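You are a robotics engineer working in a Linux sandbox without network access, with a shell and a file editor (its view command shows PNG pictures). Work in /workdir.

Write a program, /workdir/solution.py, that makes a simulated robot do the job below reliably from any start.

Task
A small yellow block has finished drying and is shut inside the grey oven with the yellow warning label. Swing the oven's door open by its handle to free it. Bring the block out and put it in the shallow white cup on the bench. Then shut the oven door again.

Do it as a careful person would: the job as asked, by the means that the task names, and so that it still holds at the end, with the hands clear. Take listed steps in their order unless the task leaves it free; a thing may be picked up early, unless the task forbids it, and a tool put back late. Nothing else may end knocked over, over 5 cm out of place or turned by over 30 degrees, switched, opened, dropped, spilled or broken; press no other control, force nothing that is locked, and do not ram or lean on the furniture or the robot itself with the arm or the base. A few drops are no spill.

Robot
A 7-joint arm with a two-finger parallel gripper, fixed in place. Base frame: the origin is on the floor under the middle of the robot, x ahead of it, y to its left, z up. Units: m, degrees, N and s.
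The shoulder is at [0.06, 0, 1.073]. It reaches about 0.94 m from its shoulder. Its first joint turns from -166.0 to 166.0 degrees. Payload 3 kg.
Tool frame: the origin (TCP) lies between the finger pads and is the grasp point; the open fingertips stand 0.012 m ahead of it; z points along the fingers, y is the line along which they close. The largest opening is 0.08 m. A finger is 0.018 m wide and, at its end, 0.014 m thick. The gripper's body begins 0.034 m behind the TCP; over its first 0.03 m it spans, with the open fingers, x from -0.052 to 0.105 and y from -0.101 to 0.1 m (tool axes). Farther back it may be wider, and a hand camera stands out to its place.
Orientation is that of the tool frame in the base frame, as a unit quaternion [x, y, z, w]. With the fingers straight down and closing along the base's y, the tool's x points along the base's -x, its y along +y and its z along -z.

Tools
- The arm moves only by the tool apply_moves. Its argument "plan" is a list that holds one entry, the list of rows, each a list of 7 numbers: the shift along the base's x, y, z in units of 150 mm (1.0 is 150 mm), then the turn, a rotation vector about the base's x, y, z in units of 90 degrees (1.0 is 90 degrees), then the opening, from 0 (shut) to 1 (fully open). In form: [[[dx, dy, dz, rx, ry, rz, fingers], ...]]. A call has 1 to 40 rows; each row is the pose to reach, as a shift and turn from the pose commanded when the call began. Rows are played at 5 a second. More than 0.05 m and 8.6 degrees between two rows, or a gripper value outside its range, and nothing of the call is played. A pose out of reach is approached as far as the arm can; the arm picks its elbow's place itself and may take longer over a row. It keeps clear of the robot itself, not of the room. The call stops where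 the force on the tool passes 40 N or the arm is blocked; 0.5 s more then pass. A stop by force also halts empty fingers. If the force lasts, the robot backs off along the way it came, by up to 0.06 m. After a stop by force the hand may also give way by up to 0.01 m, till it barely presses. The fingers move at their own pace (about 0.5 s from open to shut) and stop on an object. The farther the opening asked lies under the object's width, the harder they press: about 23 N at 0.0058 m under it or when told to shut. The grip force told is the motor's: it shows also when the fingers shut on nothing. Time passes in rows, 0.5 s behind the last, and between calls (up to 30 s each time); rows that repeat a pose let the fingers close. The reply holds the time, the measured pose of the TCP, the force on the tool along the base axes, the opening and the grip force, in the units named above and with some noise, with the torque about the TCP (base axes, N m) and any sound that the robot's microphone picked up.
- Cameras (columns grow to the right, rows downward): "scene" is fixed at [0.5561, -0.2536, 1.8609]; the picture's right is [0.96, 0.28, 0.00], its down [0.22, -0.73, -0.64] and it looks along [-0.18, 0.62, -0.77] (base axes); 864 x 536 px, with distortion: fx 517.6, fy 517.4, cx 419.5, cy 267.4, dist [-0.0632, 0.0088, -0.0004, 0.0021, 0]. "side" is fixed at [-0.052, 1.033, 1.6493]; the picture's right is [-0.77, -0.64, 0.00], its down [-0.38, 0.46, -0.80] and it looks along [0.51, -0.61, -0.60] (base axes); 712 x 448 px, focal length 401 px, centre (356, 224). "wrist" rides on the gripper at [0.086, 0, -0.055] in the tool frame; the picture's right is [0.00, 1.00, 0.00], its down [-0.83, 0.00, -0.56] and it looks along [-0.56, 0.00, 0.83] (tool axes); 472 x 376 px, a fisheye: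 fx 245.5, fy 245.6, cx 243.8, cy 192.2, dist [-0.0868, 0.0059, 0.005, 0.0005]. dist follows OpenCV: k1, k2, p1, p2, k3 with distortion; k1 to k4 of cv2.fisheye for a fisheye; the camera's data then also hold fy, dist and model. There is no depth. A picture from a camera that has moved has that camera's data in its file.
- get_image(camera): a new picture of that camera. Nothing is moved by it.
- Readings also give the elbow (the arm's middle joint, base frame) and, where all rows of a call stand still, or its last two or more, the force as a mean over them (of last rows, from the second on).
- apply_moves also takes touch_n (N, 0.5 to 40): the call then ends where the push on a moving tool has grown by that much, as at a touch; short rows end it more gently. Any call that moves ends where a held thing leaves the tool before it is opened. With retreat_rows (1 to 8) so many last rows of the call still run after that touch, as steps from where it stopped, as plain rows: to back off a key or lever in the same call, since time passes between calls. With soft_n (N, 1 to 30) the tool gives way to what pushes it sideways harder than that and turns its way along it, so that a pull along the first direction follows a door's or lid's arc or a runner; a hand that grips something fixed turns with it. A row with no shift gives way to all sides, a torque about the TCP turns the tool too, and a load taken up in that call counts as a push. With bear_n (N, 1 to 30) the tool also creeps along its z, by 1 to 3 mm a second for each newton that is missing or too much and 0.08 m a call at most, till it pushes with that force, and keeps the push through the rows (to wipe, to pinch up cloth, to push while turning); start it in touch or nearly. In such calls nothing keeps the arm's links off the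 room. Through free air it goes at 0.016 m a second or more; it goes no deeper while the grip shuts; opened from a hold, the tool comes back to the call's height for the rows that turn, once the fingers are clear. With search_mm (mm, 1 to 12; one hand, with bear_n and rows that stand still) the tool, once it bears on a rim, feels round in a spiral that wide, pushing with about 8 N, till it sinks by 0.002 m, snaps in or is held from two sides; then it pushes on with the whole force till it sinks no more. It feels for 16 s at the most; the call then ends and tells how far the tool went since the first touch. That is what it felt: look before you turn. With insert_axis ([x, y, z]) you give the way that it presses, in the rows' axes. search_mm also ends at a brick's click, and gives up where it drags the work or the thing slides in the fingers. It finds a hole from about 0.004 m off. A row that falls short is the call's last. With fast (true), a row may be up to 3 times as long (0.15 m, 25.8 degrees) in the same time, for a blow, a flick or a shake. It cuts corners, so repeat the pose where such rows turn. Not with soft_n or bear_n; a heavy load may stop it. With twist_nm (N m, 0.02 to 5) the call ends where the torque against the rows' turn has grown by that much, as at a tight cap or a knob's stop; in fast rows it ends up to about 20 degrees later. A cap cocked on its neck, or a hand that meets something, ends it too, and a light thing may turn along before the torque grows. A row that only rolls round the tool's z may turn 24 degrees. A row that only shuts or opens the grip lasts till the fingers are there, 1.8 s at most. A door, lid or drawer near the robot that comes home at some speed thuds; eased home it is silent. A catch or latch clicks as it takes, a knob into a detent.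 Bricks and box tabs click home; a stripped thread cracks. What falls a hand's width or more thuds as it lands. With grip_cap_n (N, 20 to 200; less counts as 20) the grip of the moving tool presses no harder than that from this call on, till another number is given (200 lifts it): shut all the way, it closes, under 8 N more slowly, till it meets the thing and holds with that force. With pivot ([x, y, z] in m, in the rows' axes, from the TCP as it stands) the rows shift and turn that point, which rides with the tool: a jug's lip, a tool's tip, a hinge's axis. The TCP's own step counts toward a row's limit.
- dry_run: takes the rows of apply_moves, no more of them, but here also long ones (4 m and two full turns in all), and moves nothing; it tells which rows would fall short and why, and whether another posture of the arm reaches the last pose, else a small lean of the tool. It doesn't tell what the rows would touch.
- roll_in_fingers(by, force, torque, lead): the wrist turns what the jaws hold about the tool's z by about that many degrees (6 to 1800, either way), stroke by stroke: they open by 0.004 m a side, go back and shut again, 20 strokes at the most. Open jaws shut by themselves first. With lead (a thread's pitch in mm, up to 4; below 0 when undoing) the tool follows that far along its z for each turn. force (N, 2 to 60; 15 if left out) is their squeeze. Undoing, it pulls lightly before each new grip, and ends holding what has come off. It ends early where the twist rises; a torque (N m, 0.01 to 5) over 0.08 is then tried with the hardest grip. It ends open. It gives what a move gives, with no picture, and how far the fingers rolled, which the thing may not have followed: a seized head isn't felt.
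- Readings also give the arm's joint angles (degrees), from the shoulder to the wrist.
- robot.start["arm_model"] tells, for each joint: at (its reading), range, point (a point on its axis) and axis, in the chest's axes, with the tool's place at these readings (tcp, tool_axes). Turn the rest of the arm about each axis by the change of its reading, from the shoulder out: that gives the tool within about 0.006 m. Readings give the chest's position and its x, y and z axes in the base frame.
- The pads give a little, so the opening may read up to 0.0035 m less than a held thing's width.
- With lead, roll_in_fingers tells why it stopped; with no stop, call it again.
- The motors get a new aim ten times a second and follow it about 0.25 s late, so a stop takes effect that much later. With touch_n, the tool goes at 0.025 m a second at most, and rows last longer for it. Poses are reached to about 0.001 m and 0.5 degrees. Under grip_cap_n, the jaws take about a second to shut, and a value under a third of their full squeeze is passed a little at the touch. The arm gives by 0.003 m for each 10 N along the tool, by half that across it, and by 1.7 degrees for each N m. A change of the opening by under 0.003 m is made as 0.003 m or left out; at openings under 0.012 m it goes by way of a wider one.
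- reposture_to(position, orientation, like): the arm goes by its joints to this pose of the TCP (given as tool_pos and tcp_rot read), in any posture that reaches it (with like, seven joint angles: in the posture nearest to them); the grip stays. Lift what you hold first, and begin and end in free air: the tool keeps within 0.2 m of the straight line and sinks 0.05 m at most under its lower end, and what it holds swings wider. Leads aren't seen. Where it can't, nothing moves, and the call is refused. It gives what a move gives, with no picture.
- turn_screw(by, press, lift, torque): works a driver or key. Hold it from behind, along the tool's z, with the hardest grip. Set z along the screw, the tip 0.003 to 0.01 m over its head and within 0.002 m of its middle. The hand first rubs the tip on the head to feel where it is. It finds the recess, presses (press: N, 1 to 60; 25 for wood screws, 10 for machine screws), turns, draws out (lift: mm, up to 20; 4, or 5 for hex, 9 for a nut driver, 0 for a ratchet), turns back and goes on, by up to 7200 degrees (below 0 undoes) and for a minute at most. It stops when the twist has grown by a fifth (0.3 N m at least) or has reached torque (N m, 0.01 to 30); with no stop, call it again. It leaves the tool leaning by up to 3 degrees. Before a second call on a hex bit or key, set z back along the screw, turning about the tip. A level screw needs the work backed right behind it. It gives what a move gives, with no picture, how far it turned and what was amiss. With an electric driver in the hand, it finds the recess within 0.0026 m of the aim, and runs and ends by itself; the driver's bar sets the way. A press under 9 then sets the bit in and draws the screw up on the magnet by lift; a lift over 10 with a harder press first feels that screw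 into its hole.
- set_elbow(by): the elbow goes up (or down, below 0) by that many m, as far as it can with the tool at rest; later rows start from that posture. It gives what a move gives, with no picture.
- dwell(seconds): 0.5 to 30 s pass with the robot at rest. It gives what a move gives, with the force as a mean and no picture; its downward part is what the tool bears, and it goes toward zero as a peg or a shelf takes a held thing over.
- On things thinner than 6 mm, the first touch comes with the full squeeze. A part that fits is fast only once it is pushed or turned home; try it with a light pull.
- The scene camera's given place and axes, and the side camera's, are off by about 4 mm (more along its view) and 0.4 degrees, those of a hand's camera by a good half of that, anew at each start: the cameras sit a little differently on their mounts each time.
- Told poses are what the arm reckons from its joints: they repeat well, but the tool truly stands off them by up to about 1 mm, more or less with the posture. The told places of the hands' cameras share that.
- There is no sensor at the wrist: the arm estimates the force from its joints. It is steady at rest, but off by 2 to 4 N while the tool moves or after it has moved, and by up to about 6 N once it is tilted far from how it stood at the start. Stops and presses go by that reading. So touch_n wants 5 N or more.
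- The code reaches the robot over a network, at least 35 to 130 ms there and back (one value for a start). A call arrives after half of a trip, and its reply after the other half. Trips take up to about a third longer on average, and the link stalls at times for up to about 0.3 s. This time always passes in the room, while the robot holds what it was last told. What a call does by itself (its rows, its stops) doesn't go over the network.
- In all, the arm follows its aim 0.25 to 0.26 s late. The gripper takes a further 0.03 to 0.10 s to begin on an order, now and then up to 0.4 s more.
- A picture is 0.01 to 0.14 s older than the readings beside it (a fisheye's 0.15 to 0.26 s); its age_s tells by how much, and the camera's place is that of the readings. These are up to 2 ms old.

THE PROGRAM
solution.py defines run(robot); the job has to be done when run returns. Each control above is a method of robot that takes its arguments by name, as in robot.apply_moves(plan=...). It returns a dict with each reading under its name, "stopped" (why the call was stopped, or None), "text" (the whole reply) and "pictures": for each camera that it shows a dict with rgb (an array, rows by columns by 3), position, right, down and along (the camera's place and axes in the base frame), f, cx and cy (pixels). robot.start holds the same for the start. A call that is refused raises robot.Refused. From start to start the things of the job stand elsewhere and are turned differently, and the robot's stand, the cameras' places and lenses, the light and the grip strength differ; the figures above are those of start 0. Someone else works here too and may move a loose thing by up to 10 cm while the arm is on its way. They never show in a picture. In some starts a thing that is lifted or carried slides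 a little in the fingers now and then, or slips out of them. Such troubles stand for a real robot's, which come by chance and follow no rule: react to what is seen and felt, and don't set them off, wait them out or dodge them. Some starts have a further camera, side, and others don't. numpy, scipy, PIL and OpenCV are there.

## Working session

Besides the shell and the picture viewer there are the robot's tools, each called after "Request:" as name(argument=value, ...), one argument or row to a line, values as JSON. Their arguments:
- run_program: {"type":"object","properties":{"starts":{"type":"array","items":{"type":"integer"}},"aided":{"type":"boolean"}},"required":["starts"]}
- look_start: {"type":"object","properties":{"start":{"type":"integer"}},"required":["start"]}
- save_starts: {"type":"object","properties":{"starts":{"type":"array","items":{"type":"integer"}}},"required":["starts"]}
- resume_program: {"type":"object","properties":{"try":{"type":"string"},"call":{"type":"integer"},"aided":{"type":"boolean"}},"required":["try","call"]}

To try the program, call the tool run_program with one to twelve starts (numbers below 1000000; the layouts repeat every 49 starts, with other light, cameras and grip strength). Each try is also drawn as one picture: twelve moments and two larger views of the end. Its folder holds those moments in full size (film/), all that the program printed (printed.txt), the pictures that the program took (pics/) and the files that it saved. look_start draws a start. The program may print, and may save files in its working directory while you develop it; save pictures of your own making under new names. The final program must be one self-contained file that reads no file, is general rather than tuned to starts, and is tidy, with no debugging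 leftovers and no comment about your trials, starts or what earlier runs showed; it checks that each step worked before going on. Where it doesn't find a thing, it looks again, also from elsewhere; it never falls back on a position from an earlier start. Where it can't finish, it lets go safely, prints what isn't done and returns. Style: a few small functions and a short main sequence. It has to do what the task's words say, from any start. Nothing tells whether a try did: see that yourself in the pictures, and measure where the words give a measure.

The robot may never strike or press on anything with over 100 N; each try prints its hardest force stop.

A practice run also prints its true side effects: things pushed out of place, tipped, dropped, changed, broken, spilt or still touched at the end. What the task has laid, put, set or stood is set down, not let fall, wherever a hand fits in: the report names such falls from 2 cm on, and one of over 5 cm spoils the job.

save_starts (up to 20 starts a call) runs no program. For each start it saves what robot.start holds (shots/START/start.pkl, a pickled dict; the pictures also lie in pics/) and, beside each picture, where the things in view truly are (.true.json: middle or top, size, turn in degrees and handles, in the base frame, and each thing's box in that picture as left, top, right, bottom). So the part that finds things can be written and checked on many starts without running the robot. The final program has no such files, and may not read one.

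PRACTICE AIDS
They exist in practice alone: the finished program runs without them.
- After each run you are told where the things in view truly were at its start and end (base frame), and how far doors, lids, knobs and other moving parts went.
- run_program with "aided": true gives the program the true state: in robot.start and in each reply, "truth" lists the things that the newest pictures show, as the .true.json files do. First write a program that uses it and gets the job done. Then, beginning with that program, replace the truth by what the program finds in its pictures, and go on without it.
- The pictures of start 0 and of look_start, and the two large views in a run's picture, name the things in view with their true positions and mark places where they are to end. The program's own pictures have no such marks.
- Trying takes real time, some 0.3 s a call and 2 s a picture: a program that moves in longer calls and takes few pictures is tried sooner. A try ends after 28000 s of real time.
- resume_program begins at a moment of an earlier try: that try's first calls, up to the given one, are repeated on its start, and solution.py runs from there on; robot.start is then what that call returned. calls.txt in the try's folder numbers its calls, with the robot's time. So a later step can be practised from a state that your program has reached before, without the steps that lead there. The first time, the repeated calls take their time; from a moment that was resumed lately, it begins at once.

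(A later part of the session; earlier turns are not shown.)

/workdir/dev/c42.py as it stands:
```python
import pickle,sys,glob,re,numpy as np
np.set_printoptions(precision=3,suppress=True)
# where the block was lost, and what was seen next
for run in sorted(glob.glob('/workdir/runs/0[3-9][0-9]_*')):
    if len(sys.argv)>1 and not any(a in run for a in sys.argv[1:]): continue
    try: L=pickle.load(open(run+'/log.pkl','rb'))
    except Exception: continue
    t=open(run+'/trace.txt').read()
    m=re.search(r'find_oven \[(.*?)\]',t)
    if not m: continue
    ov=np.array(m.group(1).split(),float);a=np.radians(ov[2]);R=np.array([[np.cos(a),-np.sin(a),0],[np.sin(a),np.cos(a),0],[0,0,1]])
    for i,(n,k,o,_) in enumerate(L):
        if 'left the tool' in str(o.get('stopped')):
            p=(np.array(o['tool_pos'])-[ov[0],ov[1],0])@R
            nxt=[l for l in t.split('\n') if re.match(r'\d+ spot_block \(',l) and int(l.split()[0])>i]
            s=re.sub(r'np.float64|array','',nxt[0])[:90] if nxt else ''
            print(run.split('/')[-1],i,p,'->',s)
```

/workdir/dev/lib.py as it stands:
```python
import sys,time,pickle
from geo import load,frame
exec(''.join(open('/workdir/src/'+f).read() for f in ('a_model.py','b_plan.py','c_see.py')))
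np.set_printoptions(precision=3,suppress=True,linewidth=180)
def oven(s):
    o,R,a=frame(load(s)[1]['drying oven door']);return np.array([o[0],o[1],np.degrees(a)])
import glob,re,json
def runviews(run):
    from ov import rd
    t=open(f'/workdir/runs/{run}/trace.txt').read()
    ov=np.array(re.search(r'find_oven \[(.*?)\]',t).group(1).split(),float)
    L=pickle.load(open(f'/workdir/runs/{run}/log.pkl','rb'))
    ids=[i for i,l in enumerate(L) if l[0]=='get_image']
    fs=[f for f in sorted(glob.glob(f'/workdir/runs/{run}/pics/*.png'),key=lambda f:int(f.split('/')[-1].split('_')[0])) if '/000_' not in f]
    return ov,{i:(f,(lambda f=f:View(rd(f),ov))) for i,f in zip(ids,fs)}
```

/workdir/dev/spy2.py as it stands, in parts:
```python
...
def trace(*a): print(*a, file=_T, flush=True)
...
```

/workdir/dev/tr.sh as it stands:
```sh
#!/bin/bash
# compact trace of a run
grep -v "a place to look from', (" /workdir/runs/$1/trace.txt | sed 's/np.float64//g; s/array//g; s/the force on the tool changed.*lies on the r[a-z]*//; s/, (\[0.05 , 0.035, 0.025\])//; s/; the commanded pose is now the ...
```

Request:
run_program(
  starts=[330,339,340,341,342,343,344,345,346,347,348,349],
)

```text
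start 330: the program ran to its end; ended at 254 s after 136 calls; force stops 0; side effects: none; picture: runs/042_start330/film.png
truly, at the start (base frame, m): drying oven door middle [0.719, 0.252, 1.073], turned to 0.0 degrees (shut 0.0, open 110.0); glue cup top [0.598, 0.451, 0.804], turned 171.0 degrees
truly, at the end (base frame, m): drying oven door middle [0.718, 0.252, 1.073], turned to 0.0 degrees (shut 0.0, open 110.0); glue block middle [0.6, 0.452, 0.816], turned 16.0 degrees; glue cup top [0.598, 0.451, 0.804], turned 171.0 degrees; small made-up carton front flap middle [0.944, 0.29, 1.554], turned to 100.0 degrees (shut 0.0, open 150.0); small made-up carton middle [1.018, 0.29, 1.47], turned -90.0 degrees; drying oven power switch middle [0.723, 0.4, 0.864], turned to -12.0 degrees (shut -12.0, open 12.0)
truly, parts that move: drying oven door turns from 0 (shut) to 110 (open) degrees: 0 at the start, 0 to 105.7 on the way, 0 at the end; small made-up carton front flap turns from 0 (shut) to 150 (open) degrees: 100 at the start, 100 to 100 on the way, 100 at the end; drying oven power switch turns from -12 (shut) to 12 (open) degrees: -12 at the start, -12 to -12 on the way, -12 at the end; sample balance side door slides from 0 (shut) to 108 (open) mm: 0 at the start, 0 to 0 on the way, 0 at the end; sample balance tare button slides from 0 (shut) to 2 (open) mm: -0 at the start, -0 to -0 on the way, -0 at the end; sample clamp lever turns from 0 (shut) to 80 (open) degrees: 0 at the start, 0 to 0 on the way, 0 at the end; small made-up carton right flap turns from 0 (shut) to 150 (open) degrees: 100 at the start, 100 to 100 on the way, 100 at the end
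Trouble with the block: the arm was stopped on its way: stopped in row 6: the held thing left the tool; the commanded pose is now the measured one
The block has slipped from the fingers.
Trouble with the block: the arm was stopped on its way: the held thing left the tool; the commanded pose is now the measured one
The block has slipped from the fingers.
The block lies in the cup and the oven is shut.

start 339: the program ran to its end; ended at 274 s after 135 calls; force stops 0; side effects: none; picture: runs/042_start339/film.png
truly, at the start (base frame, m): drying oven door middle [0.819, 0.102, 1.073], turned to 0.0 degrees (shut 0.0, open 110.0); glue cup top [0.678, 0.359, 0.804], turned 100.0 degrees
truly, at the end (base frame, m): drying oven door middle [0.819, 0.102, 1.073], turned to -0.0 degrees (shut 0.0, open 110.0); glue block middle [0.68, 0.357, 0.816], turned 104.0 degrees; glue cup top [0.678, 0.359, 0.804], turned 100.0 degrees; small made-up carton front flap middle [1.044, 0.14, 1.554], turned to 100.0 degrees (shut 0.0, open 150.0); small made-up carton middle [1.118, 0.14, 1.47], turned -90.0 degrees; drying oven power switch middle [0.823, 0.25, 0.864], turned to -12.0 degrees (shut -12.0, open 12.0)
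truly, parts that move: drying oven door turns from 0 (shut) to 110 (open) degrees: 0 at the start, 0 to 104.6 on the way, -0 at the end; small made-up carton front flap turns from 0 (shut) to 150 (open) degrees: 100 at the start, 100 to 100 on the way, 100 at the end; drying oven power switch turns from -12 (shut) to 12 (open) degrees: -12 at the start, -12 to -12 on the way, -12 at the end; sample balance side door slides from 0 (shut) to 108 (open) mm: 0 at the start, 0 to 0 on the way, 0 at the end; sample balance tare button slides from 0 (shut) to 2 (open) mm: -0 at the start, -0 to -0 on the way, -0 at the end
The block lies in the cup and the oven is shut.

start 340: the program ran to its end; ended at 226 s after 113 calls; force stops 0; side effects: none; picture: runs/042_start340/film.png
truly, at the start (base frame, m): drying oven door middle [0.436, 0.651, 1.073], turned to 0.0 degrees (shut 0.0, open 110.0); glue cup top [0.287, 0.602, 0.804], turned -146.0 degrees
truly, at the end (base frame, m): drying oven door middle [0.436, 0.651, 1.073], turned to 0.0 degrees (shut 0.0, open 110.0); glue block middle [0.289, 0.601, 0.816], turned 0.0 degrees; glue cup top [0.287, 0.602, 0.804], turned -146.0 degrees; small made-up carton middle [0.621, 0.89, 1.47], turned -45.0 degrees; drying oven power switch middle [0.334, 0.758, 0.864], turned to -12.0 degrees (shut -12.0, open 12.0)
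truly, parts that move: drying oven door turns from 0 (shut) to 110 (open) degrees: 0 at the start, 0 to 105.1 on the way, 0 at the end; drying oven power switch turns from -12 (shut) to 12 (open) degrees: -12 at the start, -12 to -12 on the way, -12 at the end; sample balance side door slides from 0 (shut) to 108 (open) mm: 0 at the start, 0 to 0 on the way, 0 at the end; sample balance tare button slides from 0 (shut) to 2 (open) mm: -0 at the start, -0 to -0 on the way, -0 at the end; meter switch turns from -12 (shut) to 12 (open) degrees: -12 at the start, -12 to -12 on the way, -12 at the end
The block lies in the cup and the oven is shut.

start 341: the program ran to its end; ended at 317 s after 146 calls; force stops 0; side effects: none; picture: runs/042_start341/film.png
truly, at the start (base frame, m): drying oven door middle [0.819, 0.102, 1.073], turned to 0.0 degrees (shut 0.0, open 110.0); glue cup top [0.596, 0.498, 0.804], turned -58.0 degrees
truly, at the end (base frame, m): drying oven door middle [0.819, 0.102, 1.073], turned to 0.0 degrees (shut 0.0, open 110.0); glue block middle [0.596, 0.501, 0.816], turned 87.0 degrees; glue cup top [0.596, 0.498, 0.804], turned -58.0 degrees; small made-up carton front flap middle [1.044, 0.14, 1.554], turned to 100.0 degrees (shut 0.0, open 150.0); small made-up carton middle [1.118, 0.14, 1.47], turned -90.0 degrees; drying oven power switch middle [0.823, 0.25, 0.864], turned to -12.0 degrees (shut -12.0, open 12.0)
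truly, parts that move: drying oven door turns from 0 (shut) to 110 (open) degrees: 0 at the start, 0 to 105 on the way, 0 at the end; small made-up carton front flap turns from 0 (shut) to 150 (open) degrees: 100 at the start, 100 to 100 on the way, 100 at the end; drying oven power switch turns from -12 (shut) to 12 (open) degrees: -12 at the start, -12 to -12 on the way, -12 at the end; small made-up carton right flap turns from 0 (shut) to 150 (open) degrees: 100 at the start, 100 to 100 on the way, 100 at the end; sample balance side door slides from 0 (shut) to 108 (open) mm: 0 at the start, 0 to 0 on the way, 0 at the end; sample balance tare button slides from 0 (shut) to 2 (open) mm: -0 at the start, -0 to -0 on the way, -0 at the end; sample clamp lever turns from 0 (shut) to 80 (open) degrees: 0 at the start, 0 to 0 on the way, 0 at the end; small made-up carton left flap turns from 0 (shut) to 150 (open) degrees: 100 at the start, 100 to 100 on the way, 100 at the end
The block lies in the cup and the oven is shut.

start 342: the program ran to its end; ended at 272 s after 132 calls; force stops 0; side effects: none; picture: runs/042_start342/film.png
truly, at the start (base frame, m): drying oven door middle [0.769, 0.152, 1.073], turned to 0.0 degrees (shut 0.0, open 110.0); glue cup top [0.581, 0.567, 0.804], turned -151.0 degrees
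truly, at the end (base frame, m): drying oven door middle [0.769, 0.152, 1.073], turned to -0.0 degrees (shut 0.0, open 110.0); glue block middle [0.579, 0.565, 0.816], turned 29.0 degrees; glue cup top [0.581, 0.567, 0.804], turned -151.0 degrees; small made-up carton front flap middle [0.994, 0.19, 1.554], turned to 100.0 degrees (shut 0.0, open 150.0); small made-up carton middle [1.068, 0.19, 1.47], turned -90.0 degrees; drying oven power switch middle [0.773, 0.3, 0.864], turned to -12.0 degrees (shut -12.0, open 12.0)
truly, parts that move: drying oven door turns from 0 (shut) to 110 (open) degrees: 0 at the start, 0 to 104.7 on the way, -0 at the end; small made-up carton front flap turns from 0 (shut) to 150 (open) degrees: 100 at the start, 100 to 100 on the way, 100 at the end; drying oven power switch turns from -12 (shut) to 12 (open) degrees: -12 at the start, -12 to -12 on the way, -12 at the end; sample balance side door slides from 0 (shut) to 108 (open) mm: 0 at the start, 0 to 0 on the way, 0 at the end; sample balance tare button slides from 0 (shut) to 2 (open) mm: -0 at the start, -0 to -0 on the way, -0 at the end; sample clamp lever turns from 0 (shut) to 80 (open) degrees: 0 at the start, 0 to 0 on the way, 0 at the end; drying oven wall switch turns from -12 (shut) to 12 (open) degrees: 12 at the start, 12 to 12 on the way, 12 at the end; meter switch turns from -12 (shut) to 12 (open) degrees: -12 at the start, -12 to -12 on the way, -12 at the end
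The block lies in the cup and the oven is shut.

start 343: the program ran to its end; ended at 240 s after 119 calls; force stops 0; side effects: none; picture: runs/042_start343/film.png
truly, at the start (base frame, m): drying oven door middle [0.613, 0.545, 1.073], turned to 0.0 degrees (shut 0.0, open 110.0); glue cup top [0.385, 0.721, 0.804], turned -179.0 degrees
truly, at the end (base frame, m): drying oven door middle [0.613, 0.545, 1.073], turned to -0.0 degrees (shut 0.0, open 110.0); glue block middle [0.386, 0.722, 0.816], turned -1.0 degrees; glue cup top [0.385, 0.721, 0.804], turned -179.0 degrees; small made-up carton middle [0.798, 0.783, 1.47], turned -45.0 degrees; drying oven power switch middle [0.511, 0.652, 0.864], turned to -12.0 degrees (shut -12.0, open 12.0)
truly, parts that move: drying oven door turns from 0 (shut) to 110 (open) degrees: 0 at the start, 0 to 100.9 on the way, -0 at the end; drying oven power switch turns from -12 (shut) to 12 (open) degrees: -12 at the start, -12 to -12 on the way, -12 at the end; small made-up carton right flap turns from 0 (shut) to 150 (open) degrees: 100 at the start, 100 to 100 on the way, 100 at the end; sample balance side door slides from 0 (shut) to 108 (open) mm: 0 at the start, 0 to 0 on the way, 0 at the end; sample balance tare button slides from 0 (shut) to 2 (open) mm: -0 at the start, -0 to -0 on the way, -0 at the end
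The block lies in the cup and the oven is shut.

start 344: the program ran to its end; ended at 615 s after 334 calls; force stops 0; side effects: sample tipped; sample was pushed out of place; picture: runs/042_start344/film.png
truly, at the start (base frame, m): drying oven door middle [0.869, 0.152, 1.073], turned to 0.0 degrees (shut 0.0, open 110.0); glue cup top [0.802, 0.45, 0.804], turned 108.0 degrees
truly, at the end (base frame, m): drying oven door middle [0.655, -0.108, 1.073], turned to 104.7 degrees (shut 0.0, open 110.0); glue cup top [0.802, 0.45, 0.804], turned 108.0 degrees; board sample middle [0.625, -0.177, 0.806], turned 41.0 degrees; pressure gauge needle middle [0.826, -0.365, 0.875], turned to -0.0 degrees (shut 0.0, open 270.0); board sample middle [0.688, -0.18, 0.802], turned -90.0 degrees; pump button middle [0.844, -0.48, 0.895], slid to -0.0 (shut 0.0, open 0.003); board sample middle [0.688, -0.58, 0.802], turned -90.0 degrees; gauge zero button middle [0.844, -0.54, 0.895], slid to -0.0 (shut 0.0, open 0.003); board strength tester power switch middle [0.843, -0.605, 0.894], turned to -12.0 degrees (shut -12.0, open 12.0)
truly, parts that move: drying oven door turns from 0 (shut) to 110 (open) degrees: 0 at the start, 0 to 104.7 on the way, 104.7 at the end; drying oven power switch turns from -12 (shut) to 12 (open) degrees: -12 at the start, -12 to -12 on the way, -12 at the end; sample balance side door slides from 0 (shut) to 108 (open) mm: 0 at the start, 0 to 0 on the way, 0 at the end; sample balance tare button slides from 0 (shut) to 2 (open) mm: -0 at the start, -0 to -0 on the way, -0 at the end; drying oven wall switch turns from -12 (shut) to 12 (open) degrees: 12 at the start, 12 to 12 on the way, 12 at the end; sample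 clamp lever turns from 0 (shut) to 80 (open) degrees: 0 at the start, 0 to 0 on the way, 0 at the end; sample clamp ring slides from 0 (shut) to 42 (open) mm: 0 at the start, 0 to 0 on the way, 0 at the end; pressure gauge needle turns from 0 (shut) to 270 (open) degrees: -0 at the start, -0 to -0 on the way, -0 at the end
Trouble with the block: no cardboard sample is to be seen
Trouble with the block: no cardboard sample is to be seen
Trouble with the block: no cardboard sample is to be seen
Trouble with the block: no cardboard sample is to be seen
Trouble with the block: no cardboard sample is to be seen
Trouble with the block: no cardboard sample is to be seen
Trouble with the block: no cardboard sample is to be seen
Trouble with the block: no cardboard sample is to be seen
Trouble with the block: no cardboard sample is to be seen
Trouble with the block: no cardboard sample is to be seen
Trouble with the block: no cardboard sample is to be seen
Trouble with the block: no cardboard sample is to be seen
Not done: put the block into the cup, shut the door (the block has not been seen in the cup).
Not done: put the cardboard sample back in its place.

start 345: the program ran to its end; ended at 349 s after 164 calls; force stops 0; side effects: none; picture: runs/042_start345/film.png
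truly, at the start (base frame, m): drying oven door middle [0.769, 0.202, 1.073], turned to 0.0 degrees (shut 0.0, open 110.0); glue cup top [0.675, 0.452, 0.804], turned -148.0 degrees
truly, at the end (base frame, m): drying oven door middle [0.769, 0.202, 1.073], turned to 0.0 degrees (shut 0.0, open 110.0); glue block middle [0.673, 0.453, 0.816], turned 43.0 degrees; glue cup top [0.675, 0.452, 0.804], turned -148.0 degrees; small made-up carton front flap middle [0.994, 0.24, 1.554], turned to 100.0 degrees (shut 0.0, open 150.0); small made-up carton middle [1.068, 0.24, 1.47], turned -90.0 degrees; drying oven power switch middle [0.773, 0.35, 0.864], turned to -12.0 degrees (shut -12.0, open 12.0)
truly, parts that move: drying oven door turns from 0 (shut) to 110 (open) degrees: 0 at the start, 0 to 104.5 on the way, 0 at the end; small made-up carton front flap turns from 0 (shut) to 150 (open) degrees: 100 at the start, 100 to 100 on the way, 100 at the end; drying oven power switch turns from -12 (shut) to 12 (open) degrees: -12 at the start, -12 to -12 on the way, -12 at the end; small made-up carton right flap turns from 0 (shut) to 150 (open) degrees: 100 at the start, 100 to 100 on the way, 100 at the end; sample balance side door slides from 0 (shut) to 108 (open) mm: 0 at the start, 0 to 0 on the way, 0 at the end; sample balance tare button slides from 0 (shut) to 2 (open) mm: -0 at the start, -0 to -0 on the way, -0 at the end; sample clamp lever turns from 0 (shut) to 80 (open) degrees: 0 at the start, 0 to 0 on the way, 0 at the end; drying oven wall switch turns from -12 (shut) to 12 (open) degrees: 12 at the start, 12 to 12 on the way, 12 at the end
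Trouble with the block: the arm was stopped on its way: the held thing left the tool; the commanded pose is now the measured one
The block has slipped from the fingers.
The block lies in the cup and the oven is shut.

start 346: the program ran to its end; ended at 463 s after 232 calls; force stops 0; side effects: none; picture: runs/042_start346/film.png
truly, at the start (base frame, m): drying oven door middle [0.769, 0.152, 1.073], turned to 0.0 degrees (shut 0.0, open 110.0); glue cup top [0.679, 0.479, 0.804], turned -66.0 degrees
truly, at the end (base frame, m): drying oven door middle [0.769, 0.152, 1.073], turned to -0.0 degrees (shut 0.0, open 110.0); glue block middle [0.685, 0.481, 0.816], turned 79.0 degrees; glue cup top [0.682, 0.477, 0.804], turned -65.0 degrees; small made-up carton middle [1.068, 0.19, 1.47], turned -90.0 degrees; drying oven power switch middle [0.773, 0.3, 0.864], turned to -12.0 degrees (shut -12.0, open 12.0)
truly, parts that move: drying oven door turns from 0 (shut) to 110 (open) degrees: 0 at the start, 0 to 105 on the way, -0 at the end; drying oven power switch turns from -12 (shut) to 12 (open) degrees: -12 at the start, -12 to -12 on the way, -12 at the end; sample balance side door slides from 0 (shut) to 108 (open) mm: 0 at the start, 0 to 0 on the way, 0 at the end; sample balance tare button slides from 0 (shut) to 2 (open) mm: -0 at the start, -0 to -0 on the way, -0 at the end; sample clamp lever turns from 0 (shut) to 80 (open) degrees: 0 at the start, 0 to 0 on the way, 0 at the end
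Trouble with the block: the arm was stopped on its way: stopped in row 5: the held thing left the tool; the commanded pose is now the measured one
The block has slipped from the fingers.
Trouble with the block: the arm was stopped on its way: stopped in row 4: the held thing left the tool; the commanded pose is now the measured one
The block has slipped from the fingers.
Trouble with the block: the arm was stopped on its way: stopped in row 5: the held thing left the tool; the commanded pose is now the measured one
The block has slipped from the fingers.
Trouble with the block: the arm was stopped on its way: the held thing left the tool; the commanded pose is now the measured one
The block has slipped from the fingers.
Trouble with the block: the block is not where it was
Trouble with the block: the arm was stopped on its way: stopped in row 10: the held thing left the tool; the commanded pose is now the measured one
The block has slipped from the fingers.
Trouble with the block: the arm was stopped on its way: the held thing left the tool; the commanded pose is now the measured one
The block has slipped from the fingers.
The block lies in the cup and the oven is shut.

start 347: the program ran to its end; ended at 303 s after 147 calls; force stops 0; side effects: none; picture: runs/042_start347/film.png
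truly, at the start (base frame, m): drying oven door middle [0.819, 0.152, 1.073], turned to 0.0 degrees (shut 0.0, open 110.0); glue cup top [0.622, 0.335, 0.804], turned 53.0 degrees
truly, at the end (base frame, m): drying oven door middle [0.819, 0.152, 1.073], turned to 0.0 degrees (shut 0.0, open 110.0); glue block middle [0.625, 0.331, 0.816], turned -174.0 degrees; glue cup top [0.622, 0.334, 0.804], turned 53.0 degrees; small made-up carton front flap middle [1.044, 0.19, 1.554], turned to 100.0 degrees (shut 0.0, open 150.0); small made-up carton middle [1.118, 0.19, 1.47], turned -90.0 degrees; drying oven power switch middle [0.823, 0.3, 0.864], turned to -12.0 degrees (shut -12.0, open 12.0)
truly, parts that move: drying oven door turns from 0 (shut) to 110 (open) degrees: 0 at the start, 0 to 105.3 on the way, 0 at the end; small made-up carton front flap turns from 0 (shut) to 150 (open) degrees: 100 at the start, 100 to 100 on the way, 100 at the end; drying oven power switch turns from -12 (shut) to 12 (open) degrees: -12 at the start, -12 to -12 on the way, -12 at the end; small made-up carton right flap turns from 0 (shut) to 150 (open) degrees: 100 at the start, 100 to 100 on the way, 100 at the end; sample balance side door slides from 0 (shut) to 108 (open) mm: 0 at the start, 0 to 0 on the way, 0 at the end; sample balance tare button slides from 0 (shut) to 2 (open) mm: -0 at the start, -0 to -0 on the way, -0 at the end; sample clamp lever turns from 0 (shut) to 80 (open) degrees: 0 at the start, 0 to 0 on the way, 0 at the end; drying oven wall switch turns from -12 (shut) to 12 (open) degrees: 12 at the start, 12 to 12 on the way, 12 at the end
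Trouble with the block: the arm was stopped on its way: stopped in row 4: the held thing left the tool; the commanded pose is now the measured one
The block has slipped from the fingers.
The block lies in the cup and the oven is shut.

start 348: the program ran to its end; ended at 522 s after 247 calls; force stops 0; side effects: glue cup was pushed out of place; picture: runs/042_start348/film.png
truly, at the start (base frame, m): drying oven door middle [0.869, 0.202, 1.073], turned to 0.0 degrees (shut 0.0, open 110.0); glue cup top [0.648, 0.496, 0.804], turned -154.0 degrees
truly, at the end (base frame, m): drying oven door middle [0.869, 0.202, 1.073], turned to -0.0 degrees (shut 0.0, open 110.0); glue block middle [0.61, 0.538, 0.816], turned -156.0 degrees; glue cup top [0.605, 0.534, 0.804], turned -154.0 degrees; small made-up carton front flap middle [1.094, 0.24, 1.554], turned to 100.0 degrees (shut 0.0, open 150.0); small made-up carton middle [1.168, 0.24, 1.47], turned -90.0 degrees; drying oven power switch middle [0.873, 0.35, 0.864], turned to -12.0 degrees (shut -12.0, open 12.0)
truly, parts that move: drying oven door turns from 0 (shut) to 110 (open) degrees: 0 at the start, 0 to 104.5 on the way, -0 at the end; drying oven power switch turns from -12 (shut) to 12 (open) degrees: -12 at the start, -12 to -12 on the way, -12 at the end; small made-up carton front flap turns from 0 (shut) to 150 (open) degrees: 100 at the start, 100 to 100 on the way, 100 at the end; sample balance side door slides from 0 (shut) to 108 (open) mm: 0 at the start, 0 to 0 on the way, 0 at the end; sample balance tare button slides from 0 (shut) to 2 (open) mm: -0 at the start, -0 to -0 on the way, -0 at the end; sample clamp lever turns from 0 (shut) to 80 (open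) degrees: 0 at the start, 0 to 0 on the way, 0 at the end; sample clamp ring slides from 0 (shut) to 42 (open) mm: 0 at the start, 0 to 0 on the way, 0 at the end; pump button slides from 0 (shut) to 3 (open) mm: -0 at the start, -0 to -0 on the way, -0 at the end
Trouble with the block: the arm was stopped on its way: the held thing left the tool; the commanded pose is now the measured one
The block has slipped from the fingers.
Trouble with the block: the block is not where it was
Trouble with the block: the arm was stopped on its way: the held thing left the tool; the commanded pose is now the measured one
The block has slipped from the fingers.
The block lies in the cup and the oven is shut.

start 349: the program ran to its end; ended at 265 s after 132 calls; force stops 0; side effects: none; picture: runs/042_start349/film.png
truly, at the start (base frame, m): drying oven door middle [0.33, 0.687, 1.073], turned to 0.0 degrees (shut 0.0, open 110.0); glue cup top [-0.004, 0.751, 0.804], turned 155.0 degrees
truly, at the end (base frame, m): drying oven door middle [0.33, 0.686, 1.073], turned to 0.0 degrees (shut 0.0, open 110.0); glue block middle [-0.003, 0.755, 0.816], turned -17.0 degrees; glue cup top [-0.004, 0.752, 0.804], turned 155.0 degrees; small made-up carton front flap middle [0.462, 0.873, 1.554], turned to 100.0 degrees (shut 0.0, open 150.0); small made-up carton middle [0.515, 0.925, 1.47], turned -45.0 degrees; drying oven power switch middle [0.228, 0.794, 0.864], turned to -12.0 degrees (shut -12.0, open 12.0)
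truly, parts that move: drying oven door turns from 0 (shut) to 110 (open) degrees: 0 at the start, 0 to 105 on the way, 0 at the end; drying oven power switch turns from -12 (shut) to 12 (open) degrees: -12 at the start, -12 to -12 on the way, -12 at the end; small made-up carton front flap turns from 0 (shut) to 150 (open) degrees: 100 at the start, 100 to 100 on the way, 100 at the end; sample balance side door slides from 0 (shut) to 108 (open) mm: 0 at the start, 0 to 0 on the way, 0 at the end; sample balance tare button slides from 0 (shut) to 2 (open) mm: -0 at the start, -0 to -0 on the way, -0 at the end; sample clamp lever turns from 0 (shut) to 80 (open) degrees: 0 at the start, 0 to 0 on the way, 0 at the end
The block lies in the cup and the oven is shut.
```

```bash
cd /workdir; dev/tr.sh 042_start344 170 | sed -n 6,30p; echo; dev/tr.sh 042_start348 170 | sed -n 3,70p; cd dev; python c42.py 042_
```

```text
29 pull_handle ('Fmax 8', 0.0398) 5.9s
34 spot_door ((105.8), (([ -0.001,  -0.004, 105.101]), (0.09682531574958572)), 'believed 105.0') 0.1s
39 spot_block (([0.195, 0.059, 1.032]), 96) 0.1s
43 spot_block (([0.196, 0.055, 1.032]), 96) 0.1s
43 plan ('draw the block forward', None) 4.4s
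51 spot_card [-0.176 -0.321  0.189] 0.1s
51 plan ('draw the block forward', ((2.1), [-31.253, 82.0, 4.774, 0.004, 0.05, -0.035, 1.0, 0.08, 0.02], [-98, -37, 110, 111, -86, 32, -36])) 6.6s
51 plan ('draw the block forward', ((1.7), [-31.103, 76.821, 4.347, 0.004, 0.031, -0.044, 1.0, 0.069, 0.02], [-18, 21, 47, 113, -110, 66, -46])) 6.5s
51 plan ('draw the block forward', ((1.7), [-30.758, 73.275, 3.903, 0.004, 0.026, -0.043, 1.0, 0.06, 0.019], [38, 15, -15, 113, -95, 49, -46])) 6.7s
51 plan ('slide the card', ((2.7), [25.0, 0.001], [-84, 65, 64, 95, -63, 39, -2])) 1.2s
  STOP 57 apply_moves 5 stopped in row 5:  [-2.1, -2.3, 1.6] 0.06
64 spot_card [-0.256 -0.318  0.137] 0.1s
64 slide_card ('Fmax 5', 0.0799) 6.1s
64 plan ('take the card', ((0.5), [0.799], [-106, 64, 47, 117, 94, 48, -86])) 0.8s
  STOP 76 reposture_to None the held thing left the tool [1.2, -0.5, 3.4] 0.0
76 stroke TROUBLE the arm was stopped on its way: the held thing left the tool
  STOP 81 apply_moves 6 stopped in row 8:  [-0.5, -2.8, -2.4] 0.0
83 rake_with_card TROUBLE the arm was stopped on its way: the held thing left the tool
89 spot_card None 0.1s
93 spot_card None 0.1s
97 spot_card None 0.1s
107 spot_block (([0.195, 0.059, 1.032]), 95) 0.1s
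107 plan ('draw the block forward', None) 4.0s
113 spot_card None 0.0s
117 spot_card None 0.0s

9 find_oven [ 0.86  -0.008 -0.05 ] 4.7s
13 spot_cup [-0.214  0.504  0.845] 0.1s
13 plan ('swing the door', ((1.1), [105.0, 1.178, 52.191, 38.835, 50.644, 12.198, 9.914, -1.342], [69, 31, -51, 88, 19, 21, 7])) 3.4s
30 pull_handle ('Fmax 6', 0.04) 5.7s
35 spot_door ((104.6), (([  0.001,  -0.002, 103.345]), (0.08552713978374242)), 'believed 105.0') 0.1s
39 spot_block (([0.253, 0.137, 1.032]), 141) 0.1s
43 spot_block (([0.253, 0.138, 1.032]), 140) 0.1s
43 plan ('draw the block forward', None) 4.5s
50 spot_card [-0.171 -0.32  -0.097] 0.1s
50 plan ('draw the block forward', ((14.0), [-10.443, 82.0, 14.745, 0.004, 0.362, 0.3, 0.826, 0.075, 0.019], [-25, 15, 47, 120, -134, 48, -23])) 5.0s
50 plan ('draw the block forward', ((8.8), [-7.722, 77.0, 6.498, 0.004, 0.23, 0.194, 0.889, 0.074, 0.018], [-21, 12, 41, 119, -132, 39, -32])) 5.3s
50 plan ('draw the block forward', ((5.0), [-7.265, 72.07, -15.071, 0.004, 0.109, 0.093, 1.0, 0.084, 0.018], [-4, 9, 21, 119, -126, 30, -66])) 5.5s
50 plan ('slide the card', ((2.6), [24.522, -0.132], [-82, 59, 61, 101, -62, 35, 4])) 1.4s
  STOP 56 apply_moves 5 stopped in row 5:  [-0.8, 4.0, 0.9] 0.06
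63 spot_card [-0.254 -0.321 -0.073] 0.1s
63 slide_card ('Fmax 4', 0.08) 6.3s
63 plan ('take the card', ((0.5), [-0.483], [-109, 60, 49, 134, 96, 49, 84])) 0.7s
86 stroke ('Fmax 5', 0.0032) 3.5s
99 rake_with_card ('Fmax 4', 0.03) 9.9s
104 spot_card [-0.215 -0.315 10.038] 0.1s
104 plan ('slide the card', ((1.8), [6.258, 1.49], [-74, 55, 60, 92, -52, 71, -1])) 1.3s
  STOP 113 apply_moves 5 stopped in row 5:  [0.4, 2.3, -0.4] 0.06
120 spot_card [-0.171 -0.322 -0.167] 0.1s
120 slide_card ('Fmax 5', 0.08) 6.2s
127 spot_block (([0.062, 0.172, 1.032]), 143) 0.1s
127 plan ('take the block', ((2.9), [-2.482, 2.791, 45.211, 0.044, 35.329, 3.702, 0.004], [32, 38, -16, 72, -35, 49, 73])) 1.4s
140 take_block ('Fmax 4', 0.0345) 2.1s
140 plan ('set the block down', ((2.2), [-0.13, 0.301, -28.019, -8.241, 0.001], [46, 36, -22, 98, -36, 32, 86])) 1.0s
  STOP 144 apply_moves 10 stopped in row 7: the held thing left the tool [-0.1, 3.7, 0.8] 0.0
146 put_block ('Fmax 4', 0.039) 3.1s
151 spot_cup None 0.0s
151 spot_block (([-0.238,  0.315,  0.812]), -2) 0.1s
151 plan ('take the block', ((0.3), [-0.266, -0.085, 17.845, 0.304, 90.0, -0.45, 0.003], [23, 20, 6, 118, -24, 29, 50])) 1.5s
161 take_block ('Fmax 4', 0.0343) 2.3s
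161 plan ('set the block down', ((2.9), [-0.214, 0.504, 11.476, -5.131, 0.006], [32, 43, 12, 79, -19, 49, 40])) 1.0s
  STOP 163 reposture_to None the held thing left the tool [0.4, 1.4, -0.9] 0.0
163 put_block TROUBLE the arm was stopped on its way: the held thing left the tool
168 spot_cup None 0.1s
168 spot_block (([-0.084,  0.245,  0.812]), -3) 0.1s
168 plan ('take the block', ((0.3), [0.438, -0.026, 17.761, 0.031, 90.0, -0.624, 0.003], [17, 37, 2, 90, -13, 37, 32])) 1.5s
175 take_block TROUBLE the block is not where it was
180 spot_cup None 0.1s
180 spot_block (([-0.052,  0.338,  0.812]), -3) 0.1s
180 plan ('take the block', ((0.3), [-0.086, 0.111, 17.995, -0.478, 90.0, -0.409, 0.003], [24, 51, 2, 66, -13, 48, 36])) 1.4s
190 take_block ('Fmax 3', 0.0343) 2.1s
190 plan ('set the block down', ((2.8), [-0.214, 0.504, 13.679, -5.249, 0.006], [35, 42, 8, 80, -15, 48, 36])) 1.0s
  STOP 193 reposture_to None the held thing left the tool [-0.3, 3.1, -2.7] 0.0
193 put_block TROUBLE the arm was stopped on its way: the held thing left the tool
198 spot_cup [-0.251  0.545  0.845] 0.0s
198 spot_block (([-0.179,  0.435,  0.812]), 11) 0.1s
198 plan ('take the block', ((1.5), [0.366, 1.051, 16.082, 0.11, 90.0, -0.987, 0.002], [29, 38, 8, 88, -17, 40, 34])) 1.4s
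208 take_block ('Fmax 4', 0.0343) 2.1s
208 plan ('set the block down', ((2.4), [-0.251, 0.545, 23.203, -4.99, 0.004], [36, 43, 12, 78, -16, 50, 30])) 1.0s
212 spot_cup [-0.25   0.546  0.845] 0.1s
216 put_block ('Fmax 4', 0.0393) 2.9s
221 spot_cup [-0.251  0.542  0.845] 0.1s
221 spot_block (([-0.251,  0.542,  0.817]), 0) 0.0s
221 plan ('swing the door', ((1.1), [1.5, 1.178, 51.485, 49.157, 54.933, 2.069, 3.168, 14.201], [-66, 16, 35, 84, 28, 121, -130])) 3.4s
  STOP 240 apply_moves 8 stopped in row 7:  [-2.9, 1.9, -1.8] 0.012
242 pull_handle ('Fmax 6', 0.04) 5.4s
247 spot_door ((0.0), (([ 0.   , -0.   , -1.075]), (0.13131737635614332)), 'believed 0.0') 0.1s
cpu 121 calls 248
042_start330 55 [0.044 0.3   1.077] -> 61 spot_block (([0.067, 0.318, 1.032]), 37, ([0.05 , 0.035, 0.025])) 0.1s
042_start330 82 [-0.12   0.228  0.89 ] -> 87 spot_block (([-0.127,  0.209,  0.812]), 4, ([0.05 , 0.035, 0.025])) 0.1s
042_start344 76 [-0.159 -0.19   1.34 ] -> 107 spot_block (([0.195, 0.059, 1.032]), 95, ([0.05 , 0.035, 0.025])) 0.1s
042_start345 110 [-0.15   0.339  0.903] -> 115 spot_block (([-0.168,  0.337,  0.812]), 74, ([0.05 , 0.035, 0.025])) 0.1s
042_start346 72 [0.028 0.236 1.072] -> 74 spot_block (([0.056, 0.247, 1.032]), 24, ([0.05 , 0.035, 0.025])) 0.1s
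042_start346 105 [-0.146  0.352  0.871] -> 110 spot_block (([-0.144,  0.348,  0.812]), 36, ([0.05 , 0.035, 0.025])) 0.1s
042_start346 119 [-0.145  0.348  0.88 ] -> 124 spot_block (([-0.146,  0.344,  0.812]), 35, ([0.05 , 0.035, 0.025])) 0.1s
042_start346 135 [-0.15   0.433  0.91 ] -> 140 spot_block (([-0.142,  0.428,  0.812]), 74, ([0.05 , 0.035, 0.025])) 0.0s
042_start346 162 [-0.205  0.488  0.93 ] -> 167 spot_block (([-0.206,  0.478,  0.812]), 73, ([0.05 , 0.035, 0.025])) 0.1s
042_start346 178 [-0.144  0.491  0.925] -> 183 spot_block (([-0.137,  0.478,  0.812]), 88, ([0.05 , 0.035, 0.025])) 0.1s
042_start347 72 [0.035 0.182 1.068] -> 74 spot_block (([0.057, 0.153, 1.032]), 169, ([0.05 , 0.035, 0.025])) 0.0s
042_start348 144 [-0.128  0.298  0.893] -> 151 spot_block (([-0.238,  0.315,  0.812]), -2, ([0.05 , 0.035, 0.025])) 0.1s
042_start348 163 [-0.095  0.247  0.893] -> 168 spot_block (([-0.084,  0.245,  0.812]), -3, ([0.05 , 0.035, 0.025])) 0.1s
042_start348 193 [-0.189  0.479  0.928] -> 198 spot_block (([-0.179,  0.435,  0.812]), 11, ([0.05 , 0.035, 0.025])) 0.1s
```

View /workdir/runs/042_start344/film.png

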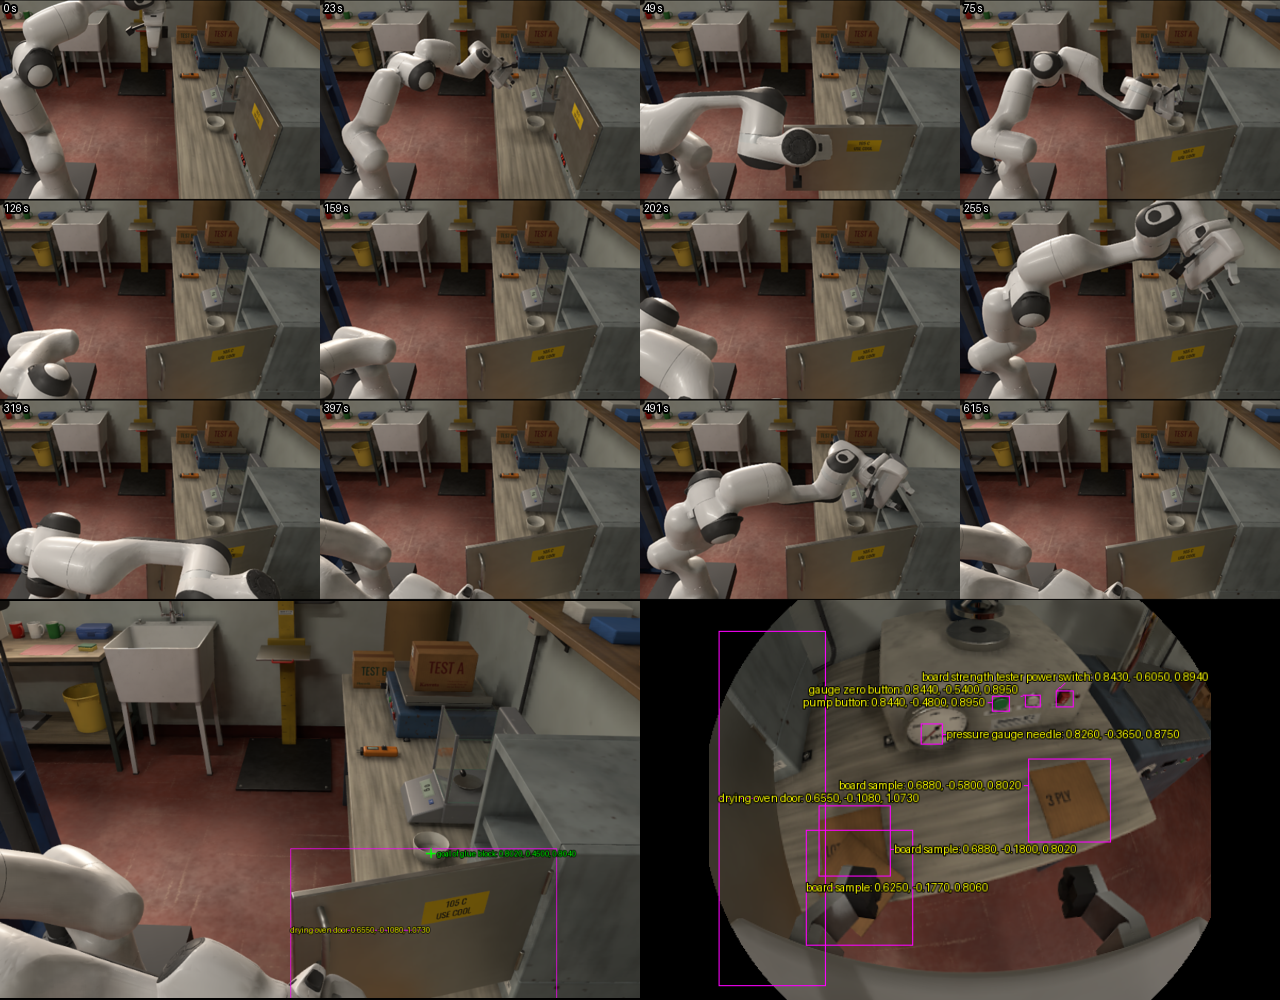

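```bash
cd /workdir/runs; for d in 029_* 03[0-6]_* 04[1-9]_*; do if grep -q "take the card" $d/trace.txt; then s=${d#*start}; echo "$d L$((s%49)) slips=$(grep -c 'left the tool' $d/trace.txt) $(grep -A1 'rake_with_card' $d/trace.txt | grep spot_card | cut -d' ' -f3-12 | tr '\n' ' ') blk $(grep spot_block $d/trace.txt | sed -n 2p | sed 's/np.float64//g; s/array//g' | cut -c14-45) oven $(grep find_oven $d/trace.txt | cut -d' ' -f3-8)"; fi; done; echo; python - <<'E'
import glob,re,numpy as np
for d in sorted(glob.glob('0[234]*_*')):
    try:t=open(d+'/trace.txt').read()
    except: continue
    c=[(int(a),np.array(b.split(),float)) for a,b in re.findall(r'(\d+) spot_cup \[(.*?)\]',t)]
    for (i,a),(j,b) in zip(c,c[1:]):
        if np.linalg.norm(a-b)>0.018: print(d,i,j,a,b)
E
```

```text
029_start103 L5 slips=2  blk  (([0.257, 0.146, 1.032]), 142,  oven [ 0.861 -0.014 -0.122] 5.6s
029_start99 L1 slips=2  blk  (([0.194, 0.058, 1.032]), 96, ( oven [ 0.861 -0.058 -0.211] 5.7s
030_start103 L5 slips=0  blk  (([0.256, 0.146, 1.032]), 142,  oven [ 0.862 -0.014  0.175] 4.7s
030_start60 L11 slips=0  blk  (([0.15 , 0.359, 1.032]), 90, ( oven [ 0.861 -0.009  0.034] 4.6s
030_start99 L1 slips=6  blk  (([0.193, 0.057, 1.032]), 95, ( oven [ 0.862 -0.059 -0.025] 4.8s
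031_start148 L1 slips=2  blk  (([0.2  , 0.06 , 1.032]), 97, ( oven [ 0.856 -0.06  -0.97 ]
032_start148 L1 slips=0  blk  (([0.195, 0.055, 1.032]), 96, ( oven [ 0.861 -0.059  0.443] 4.6s
035_start246 L1 slips=0  blk  (([0.193, 0.064, 1.032]), 96, ( oven [ 0.863 -0.06  -0.262] 4.1s
035_start250 L5 slips=0  blk  (([0.252, 0.142, 1.032]), 143,  oven [ 0.861 -0.009 -0.398] 4.1s
035_start256 L11 slips=0  blk  (([0.138, 0.361, 1.032]), 90, ( oven [ 0.866 -0.01  -0.205] 4.6s
035_start257 L12 slips=2  blk  (([0.262, 0.277, 1.032]), 174,  oven [ 0.81  -0.061 -0.028] 4.2s
035_start264 L19 slips=0  blk  (([0.26 , 0.169, 1.032]), 166,  oven [ 0.86  -0.063 -0.994] 4.8s
035_start270 L25 slips=0  blk  (([0.249, 0.342, 1.032]), 15, ( oven [ 0.86  -0.112 -0.428] 4.8s
035_start274 L29 slips=0  blk  (([0.209, 0.079, 1.032]), 74, ( oven [  0.499  -0.654 -45.241]
035_start277 L32 slips=0  blk  (([0.265, 0.325, 1.032]), 36, ( oven [ 0.811 -0.061 -0.357] 4.1s
035_start282 L37 slips=0  blk  (([0.237, 0.25 , 1.032]), 165,  oven [ 0.859 -0.11  -0.943] 4.1s
036_start103 L5 slips=2  blk  (([0.259, 0.142, 1.032]), 140,  oven [ 0.863 -0.013  0.365] 4.6s
036_start264 L19 slips=2  blk  (([0.262, 0.17 , 1.032]), 166,  oven [ 0.859 -0.062 -1.013] 4.9s
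036_start299 L5 slips=0  blk  (([0.261, 0.141, 1.032]), 141,  oven [ 0.859 -0.011 -0.027] 4.8s
036_start313 L19 slips=2  blk  (([0.264, 0.159, 1.032]), 165,  oven [ 0.857 -0.06  -0.04 ]
036_start319 L25 slips=0  blk  (([0.242, 0.339, 1.032]), 7, ([ oven [ 0.863 -0.111 -0.55 ] 4.7s
036_start326 L32 slips=0  blk  (([0.259, 0.326, 1.032]), 27, ( oven [ 0.809 -0.06  -0.971] 4.9s
036_start99 L1 slips=3  blk  (([0.196, 0.059, 1.032]), 96, ( oven [ 0.859 -0.058 -0.265] 4.8s
041_start331 L37 slips=0  blk  (([0.234, 0.248, 1.032]), 163,  oven [ 0.864 -0.111 -0.108] 4.4s
041_start335 L41 slips=0  blk  (([0.219, 0.135, 1.032]), 142,  oven [ 0.762 -0.06  -0.078] 4.4s
042_start344 L1 slips=3  blk  (([0.196, 0.055, 1.032]), 96, ( oven [ 0.861 -0.06   0.039]
042_start348 L5 slips=5  blk  (([0.253, 0.138, 1.032]), 140,  oven [ 0.86  -0.008 -0.05 ]

021_start6 140 168 [-0.182  0.489  0.845] [-0.189  0.519  0.845]
042_start348 13 198 [-0.214  0.504  0.845] [-0.251  0.545  0.845]
```

```bash
cd /workdir/dev; cat c31.py; ls; cat /workdir/runs/029_start103/printed.txt /workdir/runs/029_start99/printed.txt | cut -c1-150; cd ..; dev/tr.sh 029_start103 | grep -B3 -A6 "left the tool" | head -30;  dev/tr.sh 029_start99 | grep -B3 -A6 "left the tool" | head -30; cd dev; sed 's/0\[3-9\]\[0-9\]_/029_/' c42.py > c42b.py; python c42b.py
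```

```text
from lib import *
part=int(sys.argv[1])
for s in (29,1,11,12,37,32,5,19,25)[part::2]:
    d=load(s)[0];m=Model(np.array([.06,0,1.073]));m.oven=oven(s);m.bench_boxes,m.door_boxes=BENCH,DOOR;m.door=104.
    q=np.array(d['joint angles'])
    out=[]
    for y in (0.1,0.18,0.26,0.34):
        c=plan(m,pinch_task(m,np.array([BENCH_EDGE_X+0.024,y,0]),PINCHES[0]._replace(skew=0)),q,tries=2)
        e=plan(m,slide_task(m,np.array([-0.11,y,20]),BENCH_EDGE_X+0.024),q,tries=2)
        out.append((y,c and (round(float(c.cost),1),int(np.sign(c.numbers[0]))),e and round(float(e.cost),1)))
    print(s,m.from_base(m.shoulder)[:2],out,flush=True)
a0.txt
a1.txt
blocks.pkl
c1.py
c10.py
c11.py
c12.py
c13.py
c14.py
c15.py
c16.py
c17.py
c18.py
c19.py
c2.py
c20.py
c21.py
c22.py
c23.py
c24.py
c25.py
c26.py
c27.py
c28.py
c29.py
c3.py
c30.py
c31.py
c4.py
c40.py
c42.py
c43.py
c44.py
c45.py
c5.py
c6.py
c7.py
c8.py
c9.py
calls.py
chk.py
data.pkl
dev.pkl
dev.py
dev2.py
ds.py
e1.py
e10.py
e11.py
e12.py
e13.py
e2.py
e3.py
e4.py
e41.py
e42.py
e5.py
e6.py
e7.py
e8.py
e9.py
ed.py
f1.py
f2.py
geo.py
idn.py
idn2.py
kin.py
labelp.pkl
lib.py
lib0.py
m0.png
m1.png
m2.png
m3.png
mont.py
o0.txt
o1.py
o1.txt
o10.py
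o2.py
o3.py
o4.py
o5.py
o6.py
o7.py
o8.py
o9.py
ov.py
p40.py
p41.py
p42.py
pl.py
r.png
r1.py
r2.py
r3.py
r4.py
r5.py
rect.py
s0.png
sm.sh
spy.py
spy2.py
src_021
src_029
src_034
src_036
src_041
src_old
survey.pkl
t.png
tab.py
tile.py
tr.sh
w0.png
x1.py
x2.py
x3.py
x_spin.py
Trouble with the block: no cardboard sample is to be seen
Trouble with the block: the block lies out of reach
Trouble with the block: the block lies out of reach
Trouble with the block: the block lies out of reach
Trouble with the block: the block lies out of reach
Trouble with the block: the block lies out of reach
Trouble with the block: the block lies out of reach
Trouble with the block: the block lies out of reach
Trouble with the block: the block lies out of reach
Not done: put the block into the cup, shut the door (the block has not been seen in the cup).
Trouble with the block: no cardboard sample is to be seen
Trouble with the block: the block is nowhere to be seen
Trouble with the block: the block is nowhere to be seen
Trouble with the block: the block is nowhere to be seen
Trouble with the block: the block is nowhere to be seen
Trouble with the block: the block is nowhere to be seen
Trouble with the block: the block is nowhere to be seen
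Trouble with the block: the block is nowhere to be seen
Trouble with the block: the block is nowhere to be seen
Not done: put the block into the cup, shut the door (the block has not been seen in the cup).
144 plan ('take the card', ((0.5), [-0.794], [-111, 63, 51, 132, 88, 46, 89])) 0.8s
154 plan ('draw the block forward', ((7.5), [-9.112, 71.656, -17.153, 0.004, 0.121, 0.114, 0.387], [86, 49, -78, 131, 2, -25, -152])) 1.9s
170 stroke ('Fmax 5', 0.0032) 6.9s
  STOP 172 reposture_to None the held thing left the tool [0.4, 2.1, 1.3] 0.0
174 rake_with_card TROUBLE the arm was stopped on its way: the held thing left the tool
181 spot_card None 0.1s
185 spot_card None 0.1s
189 spot_card None 0.1s
193 spot_block (([0.295, 0.133, 1.032]), 146) 0.1s
193 plan ('draw the block forward', None) 2.9s
193 plan ('draw the block forward', None) 3.1s
62 plan ('take the card', ((0.5), [0.843], [-102, 57, 42, 123, 116, 56, -98])) 0.8s
72 plan ('draw the block forward', ((1.6), [-30.733, 73.094, -11.195, 0.004, 0.006, -0.04, 1.0], [-14, 19, 42, 114, -106, 62, -72])) 2.6s
85 stroke ('Fmax 4', 0.0032) 2.6s
  STOP 86 reposture_to None the held thing left the tool [-1.7, -1.5, -2.2] 0.0
88 rake_with_card TROUBLE the arm was stopped on its way: the held thing left the tool
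95 spot_card None 0.1s
99 spot_card None 0.1s
103 spot_card None 0.1s
110 spot_block (([0.065, 0.171, 1.032]), 98) 0.1s
110 plan ('take the block', ((3.9), [-0.825, -0.242, 39.662, -0.438, 41.479, -0.029, 0.004], [-25, 32, 38, 89, -35, 27, 20])) 1.6s
120 take_block ('Fmax 4', 0.0496) 2.4s
029_start103 172 [-0.182  0.366  1.103] -> 193 spot_block (([0.295, 0.133, 1.032]), 146, ([0.05 , 0.035, 0.025])) 0.1s
029_start99 86 [-0.138  0.23   1.074] -> 110 spot_block (([0.065, 0.171, 1.032]), 98, ([0.05 , 0.035, 0.025])) 0.1s
```

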